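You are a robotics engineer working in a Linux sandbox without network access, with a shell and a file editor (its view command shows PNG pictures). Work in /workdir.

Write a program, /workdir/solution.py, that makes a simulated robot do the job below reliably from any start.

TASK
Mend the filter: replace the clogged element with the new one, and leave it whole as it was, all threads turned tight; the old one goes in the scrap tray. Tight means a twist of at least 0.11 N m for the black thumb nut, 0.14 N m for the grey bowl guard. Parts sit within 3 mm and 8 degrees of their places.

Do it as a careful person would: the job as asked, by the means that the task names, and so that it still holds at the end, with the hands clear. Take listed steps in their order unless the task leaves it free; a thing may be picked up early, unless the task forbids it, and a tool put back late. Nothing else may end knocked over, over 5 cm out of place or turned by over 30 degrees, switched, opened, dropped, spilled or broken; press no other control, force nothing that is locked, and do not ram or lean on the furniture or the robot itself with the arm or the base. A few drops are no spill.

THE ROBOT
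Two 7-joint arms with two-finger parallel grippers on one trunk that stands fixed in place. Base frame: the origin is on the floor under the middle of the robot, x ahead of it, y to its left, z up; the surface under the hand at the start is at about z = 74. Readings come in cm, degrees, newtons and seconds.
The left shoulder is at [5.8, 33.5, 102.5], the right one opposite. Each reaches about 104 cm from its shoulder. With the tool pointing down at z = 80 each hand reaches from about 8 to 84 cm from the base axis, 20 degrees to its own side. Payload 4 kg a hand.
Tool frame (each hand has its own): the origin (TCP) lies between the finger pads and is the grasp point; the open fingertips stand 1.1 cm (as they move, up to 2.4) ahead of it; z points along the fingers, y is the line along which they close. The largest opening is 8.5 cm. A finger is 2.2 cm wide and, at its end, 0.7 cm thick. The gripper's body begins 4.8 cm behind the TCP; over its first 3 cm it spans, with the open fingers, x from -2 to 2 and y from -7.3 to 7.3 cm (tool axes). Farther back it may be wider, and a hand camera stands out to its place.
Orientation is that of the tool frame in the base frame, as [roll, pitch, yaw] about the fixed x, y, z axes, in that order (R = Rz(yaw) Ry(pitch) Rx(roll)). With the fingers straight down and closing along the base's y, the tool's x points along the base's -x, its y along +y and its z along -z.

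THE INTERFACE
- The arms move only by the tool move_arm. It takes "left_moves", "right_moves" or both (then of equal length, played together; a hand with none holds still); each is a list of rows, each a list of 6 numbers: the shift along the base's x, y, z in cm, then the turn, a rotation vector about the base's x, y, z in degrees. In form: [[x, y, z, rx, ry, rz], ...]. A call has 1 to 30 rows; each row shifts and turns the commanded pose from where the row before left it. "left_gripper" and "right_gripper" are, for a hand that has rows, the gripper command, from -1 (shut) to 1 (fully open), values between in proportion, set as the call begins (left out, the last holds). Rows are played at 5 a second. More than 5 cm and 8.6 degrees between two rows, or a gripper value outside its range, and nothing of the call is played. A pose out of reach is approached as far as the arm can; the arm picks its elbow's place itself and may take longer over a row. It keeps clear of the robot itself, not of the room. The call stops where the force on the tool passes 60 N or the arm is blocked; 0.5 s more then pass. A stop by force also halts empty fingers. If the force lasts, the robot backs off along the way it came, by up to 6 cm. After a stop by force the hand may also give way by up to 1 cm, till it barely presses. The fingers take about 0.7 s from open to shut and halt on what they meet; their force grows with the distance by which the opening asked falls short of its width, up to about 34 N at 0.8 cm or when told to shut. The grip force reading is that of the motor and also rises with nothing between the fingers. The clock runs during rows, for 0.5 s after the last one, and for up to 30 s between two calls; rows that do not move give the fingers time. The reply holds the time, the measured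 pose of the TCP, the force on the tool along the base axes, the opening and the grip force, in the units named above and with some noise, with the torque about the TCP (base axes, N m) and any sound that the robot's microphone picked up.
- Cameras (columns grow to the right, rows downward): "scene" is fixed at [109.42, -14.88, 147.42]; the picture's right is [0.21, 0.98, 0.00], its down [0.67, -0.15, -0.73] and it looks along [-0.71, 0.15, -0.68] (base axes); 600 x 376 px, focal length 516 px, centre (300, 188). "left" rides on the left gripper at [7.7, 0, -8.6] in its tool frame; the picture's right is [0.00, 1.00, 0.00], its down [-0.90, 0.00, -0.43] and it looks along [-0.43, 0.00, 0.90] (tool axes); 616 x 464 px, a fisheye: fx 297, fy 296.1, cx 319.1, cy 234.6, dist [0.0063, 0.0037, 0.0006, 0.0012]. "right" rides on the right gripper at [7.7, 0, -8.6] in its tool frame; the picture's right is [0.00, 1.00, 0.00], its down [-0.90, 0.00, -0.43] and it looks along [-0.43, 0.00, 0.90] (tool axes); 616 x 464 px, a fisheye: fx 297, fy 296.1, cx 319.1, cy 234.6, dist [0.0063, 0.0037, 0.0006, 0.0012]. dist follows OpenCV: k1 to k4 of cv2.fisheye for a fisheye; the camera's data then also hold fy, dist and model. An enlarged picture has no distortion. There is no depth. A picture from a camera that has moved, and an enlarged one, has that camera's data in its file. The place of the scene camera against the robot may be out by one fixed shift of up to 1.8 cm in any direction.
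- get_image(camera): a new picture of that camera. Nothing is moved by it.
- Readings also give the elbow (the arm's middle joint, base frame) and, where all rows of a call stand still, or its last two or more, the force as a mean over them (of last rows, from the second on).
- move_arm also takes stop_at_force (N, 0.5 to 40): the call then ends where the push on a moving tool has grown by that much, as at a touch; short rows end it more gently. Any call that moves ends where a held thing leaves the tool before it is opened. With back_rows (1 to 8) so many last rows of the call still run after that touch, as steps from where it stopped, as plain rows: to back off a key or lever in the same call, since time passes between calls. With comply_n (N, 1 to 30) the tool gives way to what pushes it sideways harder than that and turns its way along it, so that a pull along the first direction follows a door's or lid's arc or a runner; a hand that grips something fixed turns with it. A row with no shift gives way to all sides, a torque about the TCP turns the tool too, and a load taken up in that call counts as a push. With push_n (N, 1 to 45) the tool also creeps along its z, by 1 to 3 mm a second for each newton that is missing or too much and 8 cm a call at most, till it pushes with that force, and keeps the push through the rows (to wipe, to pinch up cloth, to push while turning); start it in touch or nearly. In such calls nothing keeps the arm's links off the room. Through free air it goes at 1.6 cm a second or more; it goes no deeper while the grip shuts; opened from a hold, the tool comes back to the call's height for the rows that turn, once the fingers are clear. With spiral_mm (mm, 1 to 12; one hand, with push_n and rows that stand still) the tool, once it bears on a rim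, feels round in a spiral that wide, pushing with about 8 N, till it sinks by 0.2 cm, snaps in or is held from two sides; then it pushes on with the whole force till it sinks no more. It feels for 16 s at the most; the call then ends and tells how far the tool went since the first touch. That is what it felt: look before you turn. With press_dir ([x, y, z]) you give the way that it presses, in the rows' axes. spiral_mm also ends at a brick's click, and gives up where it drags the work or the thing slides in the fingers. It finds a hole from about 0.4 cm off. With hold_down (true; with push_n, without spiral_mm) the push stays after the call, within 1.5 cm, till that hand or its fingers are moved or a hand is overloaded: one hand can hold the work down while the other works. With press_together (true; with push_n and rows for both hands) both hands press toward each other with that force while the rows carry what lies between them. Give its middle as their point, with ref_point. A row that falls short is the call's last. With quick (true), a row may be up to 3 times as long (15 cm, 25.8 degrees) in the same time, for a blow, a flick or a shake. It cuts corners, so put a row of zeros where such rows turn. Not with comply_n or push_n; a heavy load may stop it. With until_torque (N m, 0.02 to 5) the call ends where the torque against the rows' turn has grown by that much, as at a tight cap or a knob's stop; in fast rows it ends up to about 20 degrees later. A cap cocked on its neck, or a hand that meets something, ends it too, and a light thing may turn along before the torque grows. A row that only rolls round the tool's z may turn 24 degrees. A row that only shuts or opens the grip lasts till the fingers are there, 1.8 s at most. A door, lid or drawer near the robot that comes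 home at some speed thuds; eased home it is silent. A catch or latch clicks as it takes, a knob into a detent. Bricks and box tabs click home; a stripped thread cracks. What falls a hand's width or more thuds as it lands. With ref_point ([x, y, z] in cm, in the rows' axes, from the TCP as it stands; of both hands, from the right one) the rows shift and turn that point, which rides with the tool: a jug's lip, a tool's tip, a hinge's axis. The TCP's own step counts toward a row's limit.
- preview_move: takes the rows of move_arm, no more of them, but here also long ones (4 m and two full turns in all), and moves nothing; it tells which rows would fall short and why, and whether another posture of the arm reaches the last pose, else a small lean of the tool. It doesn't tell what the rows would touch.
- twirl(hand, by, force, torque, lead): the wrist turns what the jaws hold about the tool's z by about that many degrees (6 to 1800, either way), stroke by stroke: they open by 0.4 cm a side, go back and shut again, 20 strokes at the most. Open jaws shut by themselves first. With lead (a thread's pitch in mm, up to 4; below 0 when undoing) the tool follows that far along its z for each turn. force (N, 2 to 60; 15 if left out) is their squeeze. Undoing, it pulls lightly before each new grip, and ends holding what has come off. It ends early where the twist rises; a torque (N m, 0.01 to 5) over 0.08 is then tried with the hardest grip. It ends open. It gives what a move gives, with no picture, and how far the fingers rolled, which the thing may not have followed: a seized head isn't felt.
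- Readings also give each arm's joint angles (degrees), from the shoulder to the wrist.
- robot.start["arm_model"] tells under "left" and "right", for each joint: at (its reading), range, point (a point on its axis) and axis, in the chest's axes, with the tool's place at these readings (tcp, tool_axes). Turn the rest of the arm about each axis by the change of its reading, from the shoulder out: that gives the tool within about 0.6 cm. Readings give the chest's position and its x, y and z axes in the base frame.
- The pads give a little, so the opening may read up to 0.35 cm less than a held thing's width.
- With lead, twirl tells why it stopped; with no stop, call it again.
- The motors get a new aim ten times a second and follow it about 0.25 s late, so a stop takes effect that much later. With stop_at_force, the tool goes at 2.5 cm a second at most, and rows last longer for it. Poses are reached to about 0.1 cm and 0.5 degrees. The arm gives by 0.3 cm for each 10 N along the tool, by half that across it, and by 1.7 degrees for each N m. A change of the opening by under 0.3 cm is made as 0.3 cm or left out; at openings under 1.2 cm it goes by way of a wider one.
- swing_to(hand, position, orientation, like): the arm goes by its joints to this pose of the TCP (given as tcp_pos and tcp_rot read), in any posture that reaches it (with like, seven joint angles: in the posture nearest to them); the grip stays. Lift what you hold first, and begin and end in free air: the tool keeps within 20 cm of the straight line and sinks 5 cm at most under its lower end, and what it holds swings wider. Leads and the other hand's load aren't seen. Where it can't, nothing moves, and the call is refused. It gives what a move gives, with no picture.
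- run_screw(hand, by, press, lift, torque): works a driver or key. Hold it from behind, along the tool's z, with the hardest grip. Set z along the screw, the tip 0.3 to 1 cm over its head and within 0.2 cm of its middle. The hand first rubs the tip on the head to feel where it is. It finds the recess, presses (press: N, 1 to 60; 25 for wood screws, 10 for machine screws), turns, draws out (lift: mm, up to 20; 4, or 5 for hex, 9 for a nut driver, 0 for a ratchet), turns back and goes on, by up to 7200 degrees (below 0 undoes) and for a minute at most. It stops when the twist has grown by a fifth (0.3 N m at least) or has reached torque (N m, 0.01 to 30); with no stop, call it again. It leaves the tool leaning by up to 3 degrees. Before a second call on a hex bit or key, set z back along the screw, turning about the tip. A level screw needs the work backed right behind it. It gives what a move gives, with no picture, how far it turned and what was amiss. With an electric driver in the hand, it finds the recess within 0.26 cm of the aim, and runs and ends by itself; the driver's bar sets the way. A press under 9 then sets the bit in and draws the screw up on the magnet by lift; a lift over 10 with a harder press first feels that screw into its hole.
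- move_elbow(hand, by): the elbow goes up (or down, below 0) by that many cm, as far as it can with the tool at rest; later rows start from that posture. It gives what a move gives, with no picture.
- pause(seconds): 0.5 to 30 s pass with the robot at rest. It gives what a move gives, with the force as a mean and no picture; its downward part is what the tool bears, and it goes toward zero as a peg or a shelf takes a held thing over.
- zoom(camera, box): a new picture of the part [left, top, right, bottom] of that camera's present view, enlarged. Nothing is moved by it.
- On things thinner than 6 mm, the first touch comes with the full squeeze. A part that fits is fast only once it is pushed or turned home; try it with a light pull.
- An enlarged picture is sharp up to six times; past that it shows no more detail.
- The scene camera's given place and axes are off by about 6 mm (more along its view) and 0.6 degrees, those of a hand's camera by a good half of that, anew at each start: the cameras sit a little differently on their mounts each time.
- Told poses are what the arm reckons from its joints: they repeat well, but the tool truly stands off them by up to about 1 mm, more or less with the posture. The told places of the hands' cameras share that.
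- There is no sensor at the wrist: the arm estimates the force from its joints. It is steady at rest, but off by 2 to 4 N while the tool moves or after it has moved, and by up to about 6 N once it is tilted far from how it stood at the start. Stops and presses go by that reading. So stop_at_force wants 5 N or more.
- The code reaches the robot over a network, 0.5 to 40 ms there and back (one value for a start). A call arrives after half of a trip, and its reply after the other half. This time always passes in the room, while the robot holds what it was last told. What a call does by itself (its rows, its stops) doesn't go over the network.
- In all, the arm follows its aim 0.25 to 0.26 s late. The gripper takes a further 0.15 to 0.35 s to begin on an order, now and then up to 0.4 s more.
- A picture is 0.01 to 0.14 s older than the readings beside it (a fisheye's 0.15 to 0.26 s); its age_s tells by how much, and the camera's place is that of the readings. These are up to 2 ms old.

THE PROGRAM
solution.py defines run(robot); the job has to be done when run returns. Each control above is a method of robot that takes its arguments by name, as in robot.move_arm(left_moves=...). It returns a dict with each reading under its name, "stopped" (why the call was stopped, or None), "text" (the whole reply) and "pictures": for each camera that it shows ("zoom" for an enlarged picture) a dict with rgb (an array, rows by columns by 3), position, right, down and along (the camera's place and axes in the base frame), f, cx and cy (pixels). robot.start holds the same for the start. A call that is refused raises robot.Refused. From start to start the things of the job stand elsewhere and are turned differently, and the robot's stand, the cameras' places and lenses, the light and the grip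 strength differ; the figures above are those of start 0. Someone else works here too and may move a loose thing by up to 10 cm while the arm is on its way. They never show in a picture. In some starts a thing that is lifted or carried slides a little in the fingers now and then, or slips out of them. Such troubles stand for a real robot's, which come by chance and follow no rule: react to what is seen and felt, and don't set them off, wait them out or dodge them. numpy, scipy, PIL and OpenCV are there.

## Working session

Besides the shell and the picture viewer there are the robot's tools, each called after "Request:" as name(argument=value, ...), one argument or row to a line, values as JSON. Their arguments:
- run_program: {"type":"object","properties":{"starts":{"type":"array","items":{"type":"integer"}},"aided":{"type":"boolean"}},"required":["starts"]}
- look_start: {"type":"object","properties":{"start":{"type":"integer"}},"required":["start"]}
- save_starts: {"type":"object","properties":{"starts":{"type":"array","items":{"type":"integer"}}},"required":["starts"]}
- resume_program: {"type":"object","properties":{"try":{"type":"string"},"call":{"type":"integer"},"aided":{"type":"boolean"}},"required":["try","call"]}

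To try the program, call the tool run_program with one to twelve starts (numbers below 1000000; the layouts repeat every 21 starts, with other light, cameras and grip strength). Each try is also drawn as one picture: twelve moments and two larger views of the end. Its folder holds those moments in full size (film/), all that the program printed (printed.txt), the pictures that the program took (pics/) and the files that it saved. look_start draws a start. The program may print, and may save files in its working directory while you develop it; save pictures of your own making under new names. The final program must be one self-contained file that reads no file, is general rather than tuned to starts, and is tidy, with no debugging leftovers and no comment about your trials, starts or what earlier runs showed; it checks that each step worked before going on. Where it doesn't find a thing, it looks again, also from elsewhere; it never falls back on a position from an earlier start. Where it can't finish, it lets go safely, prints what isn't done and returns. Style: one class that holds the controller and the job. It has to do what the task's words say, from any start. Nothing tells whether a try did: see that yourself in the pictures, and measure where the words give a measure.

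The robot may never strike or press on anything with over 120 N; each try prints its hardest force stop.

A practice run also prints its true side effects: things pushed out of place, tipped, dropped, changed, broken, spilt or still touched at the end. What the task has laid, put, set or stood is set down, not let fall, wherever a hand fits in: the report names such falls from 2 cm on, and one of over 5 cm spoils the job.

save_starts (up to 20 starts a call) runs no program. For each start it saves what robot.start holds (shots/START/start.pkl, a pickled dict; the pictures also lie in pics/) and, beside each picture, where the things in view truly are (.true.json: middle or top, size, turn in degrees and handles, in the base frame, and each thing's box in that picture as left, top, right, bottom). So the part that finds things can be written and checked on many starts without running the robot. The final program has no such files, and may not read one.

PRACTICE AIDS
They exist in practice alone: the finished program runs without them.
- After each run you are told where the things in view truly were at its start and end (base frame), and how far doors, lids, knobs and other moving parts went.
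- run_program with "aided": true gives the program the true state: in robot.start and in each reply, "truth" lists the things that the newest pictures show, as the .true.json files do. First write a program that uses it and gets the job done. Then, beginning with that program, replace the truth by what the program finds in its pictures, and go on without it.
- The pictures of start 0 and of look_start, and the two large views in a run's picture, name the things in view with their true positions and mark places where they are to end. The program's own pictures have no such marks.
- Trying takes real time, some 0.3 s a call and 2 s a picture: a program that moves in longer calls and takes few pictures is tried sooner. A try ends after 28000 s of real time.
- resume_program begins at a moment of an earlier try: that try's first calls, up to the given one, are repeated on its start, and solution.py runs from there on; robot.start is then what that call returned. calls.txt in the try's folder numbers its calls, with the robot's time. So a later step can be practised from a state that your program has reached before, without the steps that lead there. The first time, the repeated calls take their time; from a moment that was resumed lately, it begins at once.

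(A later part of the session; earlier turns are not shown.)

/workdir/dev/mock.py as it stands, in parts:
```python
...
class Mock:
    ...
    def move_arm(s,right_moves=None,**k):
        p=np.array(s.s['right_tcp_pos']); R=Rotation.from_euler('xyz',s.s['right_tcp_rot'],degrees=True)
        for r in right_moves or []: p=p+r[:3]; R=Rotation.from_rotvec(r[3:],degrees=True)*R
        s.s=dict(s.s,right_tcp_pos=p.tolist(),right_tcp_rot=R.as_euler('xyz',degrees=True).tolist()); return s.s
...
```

```bash
cd /workdir; ls runs | tail -30; for r in runs/020_*; do echo == $r; grep -h "inspect" $r/dev.txt 2>/dev/null| cut -c1-200; done | head -150
```

```text
013_start4
014_start4
015_start4
016_start4
017_start0
017_start7
018_start1
018_start10
018_start11
018_start13
018_start17
018_start19
018_start2
018_start3
018_start5
018_start6
018_start8
018_start9
019_start1
019_start17
019_start19
019_start2
019_start3
019_start6
019_start7
019_start8
020_start1
020_start17
020_start2
020_start7
== runs/020_start1
 279.7 inspect thumb nut [59.15  6.91 74.02] -> [59.11  6.75 74.8   0.    0.    1.  ] (array([0.59, 0.89]), [([59.2, 6.8, 74.6], 0, -48.0)]) 
 314.9 inspect thumb nut [ 65.79 -23.2   74.02] -> [ 65.83 -23.2   75.17  -0.19   0.98   0.  ] (array([0.94, 0.49]), [([65.9, -23.2, 75.1], 90, 13.0)]) 
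 346.4 inspect thumb nut [ 66.45 -23.18  74.02] -> [ 66.52 -23.25  74.78   0.     0.     1.  ] (array([0.56, 0.92]), [([66.6, -23.2, 74.6], 180, 61.0)]) 
 354.6 inspect baffle [ 68.56 -15.27  74.02] -> [ 68.61 -15.32  74.32   0.     0.     1.  ] (array([0.54, 0.96]), [([68.7, -15.3, 74.4], 0, -51.0)]) 
 398.3 inspect baffle [ 68.8  -15.54  75.57] -> [ 68.73 -15.58  75.57   0.     1.     0.  ] (array([0.9, 0. ]), [([68.8, -15.5, 75.6], 90, -178.0)]) 
 430.5 inspect baffle [ 68.75 -14.97  74.02] -> [ 68.75 -15.08  74.26   0.     0.     1.  ] (array([0.53, 0.96]), [([68.8, -15.1, 74.4], 180, -81.0)]) 
 438.8 inspect new element [ 76.57 -11.58  74.02] -> [ 76.55 -11.71  75.44   0.     0.     1.  ] (array([0.43, 0.89]), [([76.7, -11.7, 75.6], 0, 25.0)]) 
== runs/020_start17
 303.9 inspect thumb nut [ 72.21 -32.09  74.04] -> [ 72.13 -32.1   74.82   0.     0.     1.  ] (array([0.55, 0.86]), [([72.3, -32.0, 74.6], 0, -3.0)]) 
 341.2 inspect thumb nut [ 72.66 -29.74  74.04] -> [ 72.62 -29.75  74.8    0.     0.     1.  ] (array([0.53, 0.86]), [([72.8, -29.6, 74.6], 0, -48.0)]) 
 348.9 inspect thumb nut [ 72.62 -29.63  74.04] -> [ 72.62 -29.76  74.8    0.     0.     1.  ] (array([0.58, 0.85]), [([72.8, -29.6, 74.6], 0, -48.0)]) 
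 358.7 inspect baffle [46.1  -5.6  74.04] -> [46.08 -5.64 74.32  0.    0.    1.  ] (array([0.53, 0.96]), [([46.2, -5.5, 74.4], 0, -42.0)]) 
 395.6 inspect baffle [45.73 -5.89 75.59] -> [45.84 -5.92 75.59 -0.99  0.16  0.  ] (array([0.88, 0.  ]), [([45.9, -6.0, 75.6], 90, -101.0)]) 
 421.3 inspect baffle [46.27 -5.4  75.59] -> [46.35 -5.32 75.59  0.53 -0.85  0.  ] (array([0.88, 0.  ]), [([46.3, -5.4, 75.6], 90, -147.0)]) 
 440.9 inspect baffle [46.18 -5.48 75.59] -> [46.18 -5.59 75.59 -0.6   0.8   0.  ] (array([0.9, 0. ]), [([46.2, -5.6, 75.6], 90, -145.0)]) 
 447.1 inspect baffle [46.19 -5.46 75.59] -> [46.19 -5.5  75.59 -0.6   0.8   0.  ] (array([0.88, 0.  ]), [([46.2, -5.6, 75.6], 90, -145.0)]) 
 486.9 inspect baffle [46.14 -5.54 74.04] -> [46.04 -5.46 74.26  0.    0.    1.  ] (array([0.5 , 0.95]), [([46.1, -5.6, 74.4], 0, 8.0)]) 
 495.5 inspect new element [68.63 -8.42 74.04] -> [68.63 -8.37 75.37  0.    0.    1.  ] (array([0.46, 0.84]), [([68.7, -8.4, 75.6], 0, 23.0)]) 
 534.6 inspect new element [ 66.06 -37.32  75.29] -> [ 65.99 -37.32  75.29   0.07   1.     0.  ] (array([0.87, 0.  ]), [([66.1, -37.1, 75.3], 90, 176.0)]) 
 541.0 inspect new element [ 66.09 -37.42  75.29] -> [ 65.98 -37.23  75.29   0.07   1.     0.  ] (array([0.88, 0.  ]), [([66.1, -37.1, 75.3], 90, 176.0)]) 
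 574.2 inspect new element [ 68.32 -37.26  74.04] -> [ 68.22 -37.16  75.29   0.     0.     1.  ] (array([0.28, 0.82]), [([68.3, -37.1, 75.6], 180, -105.0)]) 
 582.8 inspect filter cover [57.74 -4.49 74.04] -> [57.73 -4.54 78.47  0.    0.    1.  ] (array([0.41, 0.85]), [([57.8, -4.4, 78.4], 0, -52.0)]) 
 618.2 inspect filter cover [ 71.41 -22.21  74.04] -> None (array([0.44, 0.  ]), [([60.3, -5.3, 76.0], 90, 74.0)]) 
 620.7 inspect filter cover [60.11 -5.2  76.04] -> [60.18 -5.24 76.04 -0.97  0.26  0.  ] (array([0.78, 0.  ]), [([60.3, -5.3, 76.0], 90, 74.0)]) 
 627.7 inspect filter cover [45.05 -9.83 76.04] -> None (array([0.28, 0.  ]), [([60.3, -5.3, 76.0], 90, 74.0)]) 
 633.8 inspect filter cover [ 65.1  -14.48  74.04] -> [ 65.82 -14.82  77.58   0.     0.     1.  ] (array([0.41, 0.81]), [([60.3, -5.3, 76.0], 90, 74.0)]) 
 640.5 inspect bowl guard [ 52.7  -14.76  74.04] -> [ 52.71 -14.64  77.56   0.     0.     1.  ] (array([0.3 , 0.89]), [([52.6, -14.7, 77.9], 0, -18.0)]) 
 674.7 inspect bowl guard [ 64.75 -15.44  74.04] -> [ 65.71 -14.84  77.61   0.     0.     1.  ] (array([0.53, 0.75]), [([52.1, -15.0, 76.6], 93, 55.0)]) 
 680.9 inspect bowl guard [ 66.31 -15.32  74.04] -> [ 65.81 -14.84  78.02   0.     0.     1.  ] (array([0.48, 0.74]), [([52.1, -15.0, 76.6], 93, 55.0)]) 
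== runs/020_start2
 270.0 inspect thumb nut [46.92  1.14 74.04] -> [47.03  1.1  74.89  0.    0.    1.  ] (array([0.52, 0.89]), [([47.0, 1.0, 74.6], 0, 53.0)]) 
 302.6 inspect thumb nut [ 42.   -20.64  74.04] -> [ 42.17 -20.71  74.93   0.     0.     1.  ] (array([0.59, 0.88]), [([42.2, -20.8, 74.6], 180, 90.0)]) 
 309.0 inspect thumb nut [ 42.05 -20.59  74.04] -> [ 42.18 -20.71  74.98   0.     0.     1.  ] (array([0.61, 0.89]), [([42.2, -20.8, 74.6], 180, 90.0)]) 
 316.5 inspect baffle [ 41.53 -11.36  74.04] -> [ 41.59 -11.36  74.41   0.     0.     1.  ] (array([0.51, 0.96]), [([41.6, -11.4, 74.4], 0, -24.0)]) 
 348.8 inspect baffle [ 40.25 -11.13  75.59] -> [ 40.32 -11.28  75.59   0.24   0.97   0.  ] (array([0.89, 0.  ]), [([40.3, -11.3, 75.6], 90, -14.0)]) 
 379.7 inspect baffle [ 40.12 -12.84  74.04] -> [ 40.14 -12.94  74.3    0.     0.     1.  ] (array([0.58, 0.95]), [([40.1, -13.0, 74.4], 180, -30.0)]) 
 388.6 inspect new element [56.88  3.47 74.04] -> [56.98  3.42 75.46  0.    0.    1.  ] (array([0.38, 0.87]), [([56.9, 3.4, 75.6], 0, 85.0)]) 
 424.1 inspect new element [ 31.93 -11.48  75.29] -> [ 32.08 -11.52  75.29   0.17  -0.98   0.  ] (array([0.89, 0.  ]), [([32.0, -11.6, 75.2], 90, 10.0)]) 
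 430.3 inspect new element [ 31.94 -11.48  75.29] -> [ 32.09 -11.52  75.29  -0.17   0.98   0.  ] (array([0.9, 0. ]), [([32.0, -11.6, 75.2], 90, 10.0)]) 
 462.5 inspect new element [ 31.98 -11.18  74.04] -> [ 32.02 -11.36  75.44   0.     0.     1.  ] (array([0.36, 0.91]), []) 
 470.5 inspect filter cover [ 63.95 -14.93  74.04] -> [ 64.   -15.    78.69   0.     0.     1.  ] (array([0.34, 0.81]), []) 
 502.8 inspect filter cover [57.68 -4.31 74.04] -> [57.06 -3.94 78.12  0.    0.    1.  ] (array([0.37, 0.79]), []) 
 509.7 inspect filter cover [ 65.29 -17.21  76.04] -> None (array([0.49, 0.  ]), []) 
 520.9 inspect filter cover [67.33 11.34 76.04] -> None (array([0.43, 0.  ]), []) 
 529.0 inspect filter cover [39.42  0.02 74.04] -> None (array([0.52, 0.  ]), []) 
 532.1 inspect filter cover [71.76 -8.46 76.04] -> None (array([0.26, 0.  ]), []) 
 539.8 inspect filter cover [ 39.95 -19.41  76.04] -> None (array([0.31, 0.  ]), []) 
 547.1 inspect filter cover [38.26 -8.71 76.04] -> None (array([0.33, 0.  ]), []) 
 556.0 inspect filter cover [ 49.96 -17.15  76.04] -> [ 51.63 -16.41  76.01   0.     0.     1.  ] (array([0.29, 0.57]), []) 
 562.7 inspect bowl guard [ 52.16 -16.02  74.04] -> [ 52.08 -16.04  77.93   0.     0.     1.  ] (array([0.24, 0.91]), []) 
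== runs/020_start7
 297.6 inspect thumb nut [ 70.74 -18.11  74.1 ] -> [ 70.72 -18.19  74.77   0.     0.     1.  ] (array([0.54, 0.9 ]), [([70.7, -18.2, 74.6], 0, -42.0)]) 
 338.2 inspect thumb nut [ 71.02 -18.33  74.1 ] -> [ 70.98 -18.37  75.25   0.53   0.85   0.  ] (array([0.96, 0.  ]), [([71.0, -18.4, 75.2], 90, 149.0)]) 
 362.4 inspect thumb nut [ 70.64 -18.08  74.1 ] -> [ 70.75 -18.23  75.25   0.24  -0.97   0.  ] (array([0.95, 0.  ]), [([70.7, -18.2, 75.2], 90, -166.0)]) 
 397.3 inspect thumb nut [ 70.89 -17.83  74.1 ] -> [ 70.89 -18.03  74.7    0.     0.     1.  ] (array([0.55, 0.92]), [([70.8, -18.0, 74.6], 180, -129.0)]) 
 406.9 inspect baffle [45.24  8.38 74.1 ] -> [45.29  8.28 74.36  0.    0.    1.  ] (array([0.54, 0.97]), [([45.2, 8.3, 74.4], 0, -57.0)]) 
 446.1 inspect baffle [45.13  8.29 75.65] -> [45.09  8.26 75.65  1.    0.03  0.  ] (array([0.9, 0. ]), [([45.1, 8.2, 75.5], 90, 91.0)]) 
 478.2 inspect baffle [45.52  8.35 74.1 ] -> [45.5   8.37 74.31  0.    0.    1.  ] (array([0.54, 0.97]), [([45.5, 8.3, 74.4], 180, 46.0)]) 
 488.8 inspect new element [84.74 -9.45 74.1 ] -> [84.65 -9.42 75.29  0.    0.    1.  ] (array([0.37, 0.89]), [([84.7, -9.5, 75.6], 0, 119.0)]) 
 497.0 inspect filter cover [ 60.97 -12.67  74.1 ] -> [ 60.84 -12.69  78.63   0.     0.     1.  ] (array([0.4 , 0.87]), [([60.8, -12.7, 78.4], 0, -44.0)]) 
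 535.8 inspect filter cover [78.96 -8.17 74.1 ] -> None (array([0.35, 0.  ]), [([59.0, -11.5, 76.0], 90, -8.0)]) 
 545.8 inspect filter cover [ 79.2  -11.77  74.1 ] -> None (array([0.23, 0.  ]), [([59.0, -11.5, 76.0], 90, -8.0)]) 
 549.0 inspect filter cover [52.75  1.02 76.1 ] -> None (array([0.26, 0.36]), [([59.0, -11.5, 76.0], 90, -8.0)]) 
 557.2 inspect filter cover [64.2  -1.33 74.1 ] -> [66.21 -0.44 75.32  0.    0.    1.  ] (array([0.44, 0.78]), [([59.0, -11.5, 76.0], 90, -8.0)]) 
 563.4 inspect filter cover [65.25  0.4  74.1 ] -> [65.87 -0.83 76.7   0.    0.    1.  ] (array([0.37, 0.78]), [([59.0, -11.5, 76.0], 90, -8.0)]) 
 570.4 inspect bowl guard [52.81 -0.66 74.1 ] -> [52.8  -0.81 77.54  0.    0.    1.  ] (array([0.27, 0.92]), [([52.7, -0.8, 77.9], 0, -26.0)]) 
 605.3 inspect bowl guard [64.07  0.31 74.1 ] -> [65.66 -0.61 77.72  0.    0.    1.  ] (array([0.48, 0.73]), [([53.1, -1.1, 76.6], 93, 13.0)]) 
 611.6 inspect bowl guard [65.66  0.11 74.1 ] -> [65.78 -0.64 77.97  0.    0.    1.  ] (array([0.44, 0.72]), [([53.1, -1.1, 76.6], 93, 13.0)]) 
```

```bash
cd /workdir; cat dev/t12.py; cat dev/mock.py; cat dev/ds.py; cat dev/show.sh
```

```text
from t11 import *
def ef(plan,floor):
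    gx, gy = np.gradient(cv2.GaussianBlur(np.log(plan + 20), (0, 0), 0.8), axis=(0, 1))
    energy = (gx * gx + gy * gy).sum(-1) + floor ** 2
    return np.dstack([(gx * gx - gy * gy).sum(-1) / energy, (2 * gx * gy).sum(-1) / energy])
main.edge_field=lambda pl:ef(pl,0.02)
R=['runs/020_start1','runs/020_start2','runs/020_start7','runs/020_start17']
for m,p,part,c in cases(R,[COVER,GUARD,NEW,NUT,BAFFLE],5):
    step=0.25 if part.height>5 else 0.15
    pts=grid(at(p['tcp'],m.bench+part.radius),int(22/step),step); pl=sample(p,pts); o=pl[...,1]-pl[...,2]
    k=int(min(part.radius,part.height/2)*1.2/step)
    o=ndimage.uniform_filter(o,k)/np.percentile(o,85)
    ok=m.may_hold(part,pts)&(apart(pts,m.axis)>3+part.radius); M=pts[ok&(o<0.8)]; t=time.time()
    B=np.arange(0,360 if len(part.body)>1 else 180,2/step)
    near=apart(pts,c)<0.3
    if not (apart(M,c)<1).any(): print(part.name,'masked',o[near].mean()); continue
    a=match_lying(p,part,M[apart(M,c)<1],B,0.15); b=match_lying(p,part,M[apart(M,c)>4],B,0.15)
    print(p['file'][9:-10],part.name[-6:],'o %.2f  %.2f/%.2f %s %s  n=%d/%d %.1fs'%(o[near].mean(),a[0],b[0],np.int32(b[1][:2]),np.int32(pl[apart(pts,b[1])<0.4].mean(0)),len(M),ok.sum(),time.time()-t),np.int32(pl[near].mean(0)))
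import sys,time,pickle,glob,re; sys.path.insert(0,'/workdir/dev')
from main import *; from ds import pics
np.set_printoptions(precision=2,suppress=True,linewidth=200)
class Mock:
    class Refused(Exception): pass
    def __init__(s): s.start=pickle.load(open('/workdir/shots/7/start.pkl','rb')); s.s=dict(s.start); s.s['stopped']=None
    def move_arm(s,right_moves=None,**k):
        p=np.array(s.s['right_tcp_pos']); R=Rotation.from_euler('xyz',s.s['right_tcp_rot'],degrees=True)
        for r in right_moves or []: p=p+r[:3]; R=Rotation.from_rotvec(r[3:],degrees=True)*R
        s.s=dict(s.s,right_tcp_pos=p.tolist(),right_tcp_rot=R.as_euler('xyz',degrees=True).tolist()); return s.s
def setup(run):
    P=pics(run); txt=open(run+'/dev.txt').read()
    num=lambda t:np.array([float(v) for v in re.findall(r'-?\d+\.\d*',t)])
    m=FilterMender(Mock()); m.axis=num(re.search(r'calibrate.*?array\((.*?)\)',txt)[1]); m.bench=m.axis[2]
    V=[p for p in P if p['clock']<28 and p.get('model')=='fisheye']
    m.places[NEW]=m.spot(NEW,V,m.axis); m.find_tray(V,m.axis); m.map_bench(V); return m,P
if __name__=='__main__':
  for run in sorted(glob.glob('runs/019_*')):
    m,P=setup(run); m.fitted=[]
    for p in (GUARD,COVER,NUT,BAFFLE): m.places[p]=next(m.free_places(p))
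    m.close_on=lambda p:None; out=[]
    def sd(place,yaw,tilt): out.append('%s %d/%d'%(place[:2],yaw-m.heading(place),tilt)); m.places[m.held]=place; m.held=None
    m.set_down=sd; m.play0=m.play
    m.play=lambda rows,**k:(setattr(m,'state',dict(m.state)),m.robot.s.update(right_grip_width=9),m.play0(rows,**k))[2]
    print(run,m.axis,[m.places[p][:2] for p in m.places]); t=time.time()
    for p in (GUARD,NUT):
      for b in (0,90,180,270):
        old=m.places[p]
        try: m.turn_over(p,old+p.radius*UP,level(b))
        except RuntimeError as e: out.append(str(e)); m.held=None
        m.places[p]=old
    print('   ',out,'%.0fs'%(time.time()-t))
import json,glob,cv2,numpy as np
def pics(run):
    P=json.load(open(run+'/pics.json')); fs=sorted(glob.glob(run+'/pics/*.png'))[3:]
    out=[]
    for p,f in zip(P[::-1],fs[::-1]):
        p={k:(np.array(v,float) if isinstance(v,list) and k!='truth' else v) for k,v in p.items()}
        p['file']=f; p['rgb']=cv2.imread(f)[:,:,::-1].copy(); out.append(p)
    return out[::-1]
#!/bin/bash
# show.sh run from_pattern
sed -n "/$2/,\$p" runs/$1/dev.txt | grep -v -e 'release' -e 'the force on the tool' | sed 's/array//g; s/  */ /g; s/bowl //; s/thumb //; s/filter //; s/ element//' | cut -c1-${3:-190}
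```

```bash
cd /workdir; grep -n "farther\|FAILED\|RAISED" runs/020_*/dev.txt runs/020_*/printed.txt | cut -c1-260; ls runs/020_start1; grep -n -i "short\|reach" runs/020_*/calls.txt | cut -c1-300 | head -20
```

```text
runs/020_start1/dev.txt:98: 448.0 turn_over new element [ 76.55 -11.71  75.44] [0. 0. 1.] RAISED RuntimeError('the fingers met something')
runs/020_start1/dev.txt:99: 448.0 FAILED the fingers met something
runs/020_start2/dev.txt:152: 585.8 turn_over bowl guard [ 52.08 -16.04  77.93] [0. 0. 1.] RAISED RuntimeError('it did not come to rest on a level surface')
runs/020_start2/dev.txt:153: 585.8 FAILED it did not come to rest on a level surface
runs/020_start7/dev.txt:105: 488.8 turn_over new element [84.65 -9.42 75.29] [0. 0. 1.] RAISED RuntimeError('it is out of reach')
runs/020_start7/dev.txt:106: 488.8 FAILED it is out of reach
runs/020_start1/printed.txt:1:While getting clear: row 1 steps farther than a row can; nothing moved.
runs/020_start1/printed.txt:2:While getting clear: row 1 steps farther than a row can; nothing moved.
runs/020_start1/printed.txt:3:While getting clear: row 1 steps farther than a row can; nothing moved.
runs/020_start1/printed.txt:44:Refused: row 1 steps farther than a row can; nothing moved
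calls.txt
dev.txt
film
film.png
pics
pics.json
printed.txt
solution.py
```

```bash
cd /workdir; sed -n 88,100p runs/020_start1/dev.txt | cut -c1-260; awk '$0 ~ / 43[5-9]\.| 44[0-9]\./' runs/020_start1/calls.txt | cut -c1-260 | tail -20; tail -5 runs/020_start1/calls.txt | cut -c1-300; sed -n 140,153p runs/020_start2/dev.txt | cut -c1-260
```

```text
 420.6 turn_over baffle [ 68.73 -15.58  75.57] [0. 1. 0.] -> None [-17  91 -67  27  11  90 104] 
 426.0 spot baffle .. [ 68.63 -15.21  74.75] -> [ 68.75 -14.97  74.02]  
 426.0 spot_lying baffle f -> [ 66.22 -22.59  75.57]  
 430.5 inspect baffle [ 68.75 -14.97  74.02] -> [ 68.75 -15.08  74.26   0.     0.     1.  ] (array([0.53, 0.96]), [([68.8, -15.1, 74.4], 180, -81.0)]) 
 430.5 stand_up baffle -> None  
 430.5 === LAY new element
 433.5 spot new element .. [ 76.93 -11.82  74.02] -> [ 76.57 -11.58  74.02]  
 433.5 spot_lying new element f -> [ 67.37 -30.16  75.27]  
 438.8 inspect new element [ 76.57 -11.58  74.02] -> [ 76.55 -11.71  75.44   0.     0.     1.  ] (array([0.43, 0.89]), [([76.7, -11.7, 75.6], 0, 25.0)]) 
 448.0    stop [ 75.06 -14.9   78.19] [-1.7, -2.4, 1.7] 4.08 the force on the tool changed by as much 
 448.0 turn_over new element [ 76.55 -11.71  75.44] [0. 0. 1.] RAISED RuntimeError('the fingers met something')
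 448.0 FAILED the fingers met something
 450.5 === LAY filter cover
290 437.7 s move_arm
291 438.8 s move_arm
292 438.8 s zoom
293 442.4 s move_arm
294 444.3 s move_arm
295 446.0 s move_arm
296 448.0 s move_arm
297 449.1 s move_arm
295 446.0 s move_arm
296 448.0 s move_arm
297 449.1 s move_arm
298 450.5 s move_arm
299 451.6 s move_arm
 550.9 spot_lying filter cover f -> [ 49.96 -17.15  76.04]  
 556.0 inspect filter cover [ 49.96 -17.15  76.04] -> [ 51.63 -16.41  76.01   0.     0.     1.  ] (array([0.29, 0.57]), []) 
 556.0 stand_up filter cover -> None  cpu 9
 556.0 === LAY bowl guard
 559.1 spot bowl guard .. [ 52.04 -16.02  73.97] -> [ 52.16 -16.02  74.04]  
 559.1 spot_lying bowl guard f -> [ 59.33 -12.9   76.84]  
 562.7 inspect bowl guard [ 52.16 -16.02  74.04] -> [ 52.08 -16.04  77.93   0.     0.     1.  ] (array([0.24, 0.91]), []) 
 573.8 take_hold bowl guard [ 49.8  -17.67  77.93] 60 -> None (array([-1.24,  0.  ,  4.45]), 4.77, 40.8) 
 584.7    stop [ 63.3  -17.97  80.44] [4.3, 0.1, 1.0] 4.74 the force on the tool changed by as much 
 584.7 sink [ 64.   -14.97  74.04] 77.59 60 -> 3.13 [-45  85 -68  87  14  34  86] 
 585.8    stop [ 63.3  -18.16  80.44] [4.1, -0.2, 0.4] 4.74 the force on the tool changed by as much 
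 585.8 sink [ 64.   -14.97  74.04] 77.59 60 -> 3.12 [-45  84 -67  86  14  35  85] 
 585.8 turn_over bowl guard [ 52.08 -16.04  77.93] [0. 0. 1.] RAISED RuntimeError('it did not come to rest on a level surface')
 585.8 FAILED it did not come to rest on a level surface
```

```bash
cd /workdir; cat > solution.py <<'EOF'
import numpy as np
def run(robot):
    def show(tag, s): print(tag, s['right_tcp_pos'], s['right_tcp_rot'], s['right_joint angles'], s['stopped'], '|', s['text'][:330].replace('\n',' / '))
    rows=[[0,0,0,0,0,8]]*12
    p=robot.preview_move(right_moves=rows); print({k:v for k,v in p.items() if k!='pictures'})
    p=robot.preview_move(right_moves=[[0,0,-10,0,0,-96]]); print({k:v for k,v in p.items() if k!='pictures'})
    p=robot.preview_move(right_moves=[[70,0,-10,0,0,0]]); print({k:v for k,v in p.items() if k!='pictures'})
    show('a',robot.move_arm(right_moves=rows))
    show('b',robot.move_arm(right_moves=[[0,0,0,0,0,-8]]))
    show('c',robot.move_arm(right_moves=[[0,0,0,0,0,-8]]*11))
    show('d',robot.move_arm(right_moves=[[4,0,0,0,0,0]]*14))
    show('e',robot.move_arm(right_moves=[[-2,0,0,0,0,0]]))
    show('f',robot.move_arm(right_moves=[[-4,0,0,0,0,0]]*13))
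EOF
```

```text
(no output)
```

Request:
run_program(
  starts=[0],
  aided=true,
)

```text
start 0: the program ran to its end; ended at 13 s after 9 calls; force stops 0; side effects: none; picture: runs/021_start0/film.png
truly, at the start (base frame, cm): new element middle [56.9, -4.9, 75.6], turned 168.0 degrees; clear filter cover middle [57.0, 6.0, 83.0], turned 0.0 degrees; grey bowl guard middle [57.0, 6.0, 82.7], turned 0.0 degrees; clogged element middle [57.0, 6.0, 81.4], turned 0.0 degrees; scrap tray top [36.0, 9.0, 74.4], turned 0.0 degrees; leaflet middle [57.7, 28.1, 87.3], turned 3.0 degrees; scrap tray middle [36.0, 9.0, 75.4], turned 0.0 degrees
truly, at the end (base frame, cm): new element middle [56.9, -4.9, 75.6], turned 168.0 degrees; clear filter cover middle [57.0, 6.0, 83.0], turned 0.0 degrees; grey bowl guard middle [57.0, 6.0, 82.7], turned 0.0 degrees; clogged element middle [57.0, 6.0, 81.4], turned 0.0 degrees; scrap tray top [36.0, 9.0, 74.4], turned 0.0 degrees; leaflet middle [57.7, 28.1, 87.3], turned 3.0 degrees; scrap tray middle [36.0, 9.0, 75.4], turned 0.0 degrees
force: [0.0, -0.4, -0.3] / left_wrist_torque: [0.06, 0.03, 0.02] / left_grip_width: 8.51 / left_finger_force: 0.1 / left_joint angles: [-19.8, 18.7, -56.5, 89.3, 15.7, 80.5, 142.1] / left_elbow: [18.01, 38.21, 142.49] / right_tcp_pos: [44.77, -10.29, 110
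b [44.79, -10.28, 110.95] [-179.9, 0.0, -113.0] [-6.5, 52.4, -105.9, 70.6, 56.7, 114.1, 170.3] None | clock: 3.5 / left_tcp_pos: [42.02, 18.59, 106.52] / left_tcp_rot: [-180.0, 0.0, 180.0] / left_force: [0.0, -0.4, -0.3] / left_wrist_torque: [0.05, 0.03, 0.02] / left_grip_width: 8.51 / left_finger_force: 0.1 / left_joint angles: [-19.8, 18.8, -56.5, 89.3, 15.7, 80.5, 142.1] / left_elbow: [18.01, 38.21, 142.49] / right_tcp_pos: [44.79, -10.28, 110
c [44.68, -10.23, 110.93] [-179.9, 0.3, 158.6] [-8.1, 36.1, -77.7, 70.7, 35.9, 98.6, 97.9] None | clock: 6.2 / left_tcp_pos: [42.01, 18.59, 106.52] / left_tcp_rot: [-180.0, 0.0, 180.0] / left_force: [0.1, -0.5, -0.3] / left_wrist_torque: [0.14, 0.06, 0.03] / left_grip_width: 8.51 / left_finger_force: 0.1 / left_joint angles: [-19.8, 18.7, -56.5, 89.3, 15.7, 80.5, 142.1] / left_elbow: [18.01, 38.21, 142.49] / right_tcp_pos: [44.68, -10.23, 110
d [63.39, -10.26, 110.93] [-180.0, 0.2, 158.8] [18.0, 55.2, -48.8, 10.4, 44.5, 117.5, 132.1] None | clock: 8.5 / left_tcp_pos: [42.02, 18.59, 106.52] / left_tcp_rot: [-180.0, 0.0, 180.0] / left_force: [0.0, -0.6, -0.3] / left_wrist_torque: [0.12, 0.03, 0.03] / left_grip_width: 8.51 / left_finger_force: 0.0 / left_joint angles: [-19.8, 18.7, -56.5, 89.3, 15.7, 80.5, 142.1] / left_elbow: [18.01, 38.21, 142.49] / right_tcp_pos: [63.39, -10.26, 110
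e [61.39, -10.33, 110.94] [180.0, 0.4, 158.7] [12.5, 50.2, -51.7, 25.7, 40.9, 111.6, 124.9] None | clock: 9.3 / left_tcp_pos: [42.02, 18.59, 106.52] / left_tcp_rot: [-180.0, 0.0, 180.0] / left_force: [0.2, -0.8, -0.4] / left_wrist_torque: [0.1, 0.05, 0.03] / left_grip_width: 8.51 / left_finger_force: 0.1 / left_joint angles: [-19.9, 18.7, -56.5, 89.3, 15.7, 80.5, 142.1] / left_elbow: [18.01, 38.21, 142.49] / right_tcp_pos: [61.39, -10.33, 110.
f [9.31, -10.23, 110.95] [179.9, 0.4, 158.8] [-10.7, -30.1, -49.7, 103.6, -22.4, 96.2, 121.3] None | clock: 12.8 / left_tcp_pos: [42.01, 18.59, 106.52] / left_tcp_rot: [-180.0, 0.0, 180.0] / left_force: [-0.1, -0.7, -0.3] / left_wrist_torque: [0.07, -0.04, 0.05] / left_grip_width: 8.51 / left_finger_force: 0.0 / left_joint angles: [-19.8, 18.8, -56.5, 89.3, 15.7, 80.5, 142.1] / left_elbow: [18.01, 38.21, 142.49] / right_tcp_pos: [9.31, -10.23, 1
```

```bash
cd /workdir; cut -c1-700 runs/021_start0/printed.txt | head -5; cat runs/021_start0/calls.txt
```

```text
{'stopped': None, 'text': 'right hand would fall short: row 10, 11, 12 (row 10: joint 6, 7 at its end (1 is at the shoulder); short by 0.1 cm and 5.0 degrees; another posture of the arm reaches the last pose)', 'right hand would fall short': 'row 10, 11, 12 (row 10: joint 6, 7 at its end (1 is at the shoulder); short by 0.1 cm and 5.0 degrees; another posture of the arm reaches the last pose)', 'truth': [{'name': 'new element', 'centre': [56.9, -4.9, 75.6], 'size': [2.5, 2.5, 3.2], 'yaw': 168.0, 'tilt': 0, 'foot_top_z': [74.0, 77.2]}, {'name': 'clear filter cover', 'centre': [57.0, 6.0, 83.0], 'size': [4.0, 4.0, 8.8], 'yaw': 0.0, 'tilt': 0, 'foot_top_z': [78.6, 87.4]}, {'name': 'grey bowl gu
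{'stopped': None, 'text': 'every row is in reach', 'every row is in reach': '', 'truth': [{'name': 'new element', 'centre': [56.9, -4.9, 75.6], 'size': [2.5, 2.5, 3.2], 'yaw': 168.0, 'tilt': 0, 'foot_top_z': [74.0, 77.2]}, {'name': 'clear filter cover', 'centre': [57.0, 6.0, 83.0], 'size': [4.0, 4.0, 8.8], 'yaw': 0.0, 'tilt': 0, 'foot_top_z': [78.6, 87.4]}, {'name': 'grey bowl guard', 'centre': [57.0, 6.0, 82.7], 'size': [5.6, 5.6, 7.8], 'yaw': 0.0, 'tilt': 0, 'foot_top_z': [78.8, 86.6]}, {'name': 'clogged element', 'centre': [57.0, 6.0, 81.4], 'size': [2.5, 2.5, 3.2], 'yaw': 0.0, 'tilt': 0, 'foot_top_z': [79.8, 83.0]}, {'name': 'scrap tray', 'top': [36.0, 9.0, 74.4], 'size': [11.4, 9.4], 'y
{'stopped': None, 'text': 'right hand would fall short: row 1 (row 1: joint 4, 6 at its end (1 is at the shoulder); short by 49.3 cm and 0.0 degrees; no clear posture reaches the last pose from here)', 'right hand would fall short': 'row 1 (row 1: joint 4, 6 at its end (1 is at the shoulder); short by 49.3 cm and 0.0 degrees; no clear posture reaches the last pose from here)', 'truth': [{'name': 'new element', 'centre': [56.9, -4.9, 75.6], 'size': [2.5, 2.5, 3.2], 'yaw': 168.0, 'tilt': 0, 'foot_top_z': [74.0, 77.2]}, {'name': 'clear filter cover', 'centre': [57.0, 6.0, 83.0], 'size': [4.0, 4.0, 8.8], 'yaw': 0.0, 'tilt': 0, 'foot_top_z': [78.6, 87.4]}, {'name': 'grey bowl guard', 'centre': [5
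a [44.77, -10.29, 110.9] [180.0, 0.1, -105.1] [-5.2, 55.6, -110.9, 70.9, 60.5, 117.5, 175.3] None | clock: 2.8 / left_tcp_pos: [42.02, 18.58, 106.53] / left_tcp_rot: [-180.0, 0.0, 180.0] / left_force: [0.0, -0.4, -0.3] / left_wrist_torque: [0.06, 0.03, 0.02] / left_grip_width: 8.51 / left_finger_force: 0.1 / left_joint angles: [-19.8, 18.7, -56.5, 89.3, 15.7, 80.5, 142.1] / left_elbow: [18.01, 38.21, 142.49] / right_tcp_pos: [44.77, -10.29, 110
b [44.79, -10.28, 110.95] [-179.9, 0.0, -113.0] [-6.5, 52.4, -105.9, 70.6, 56.7, 114.1, 170.3] None | clock: 3.5 / left_tcp_pos: [42.02, 18.59, 106.52] / left_tcp_rot: [-180.0, 0.0, 180.0] / left_force: [0.0, -0.4, -0.3] / left_wrist_torque: [0.05, 0.03, 0.02] / left_grip_width: 8.51 / left_finger_force: 0.1 / left_joint angles: [-19.8, 18.8, -56.5, 89.3, 15.7, 80.5, 142.1] / left_elbow: [18.01, 38.21, 142.49] / right_tcp_pos: [44.79, -10.28, 110
1 0.1 s preview_move
2 0.1 s preview_move
3 0.1 s preview_move
4 2.8 s move_arm
5 3.5 s move_arm
6 6.2 s move_arm
7 8.5 s move_arm
8 9.3 s move_arm
9 12.8 s move_arm
```

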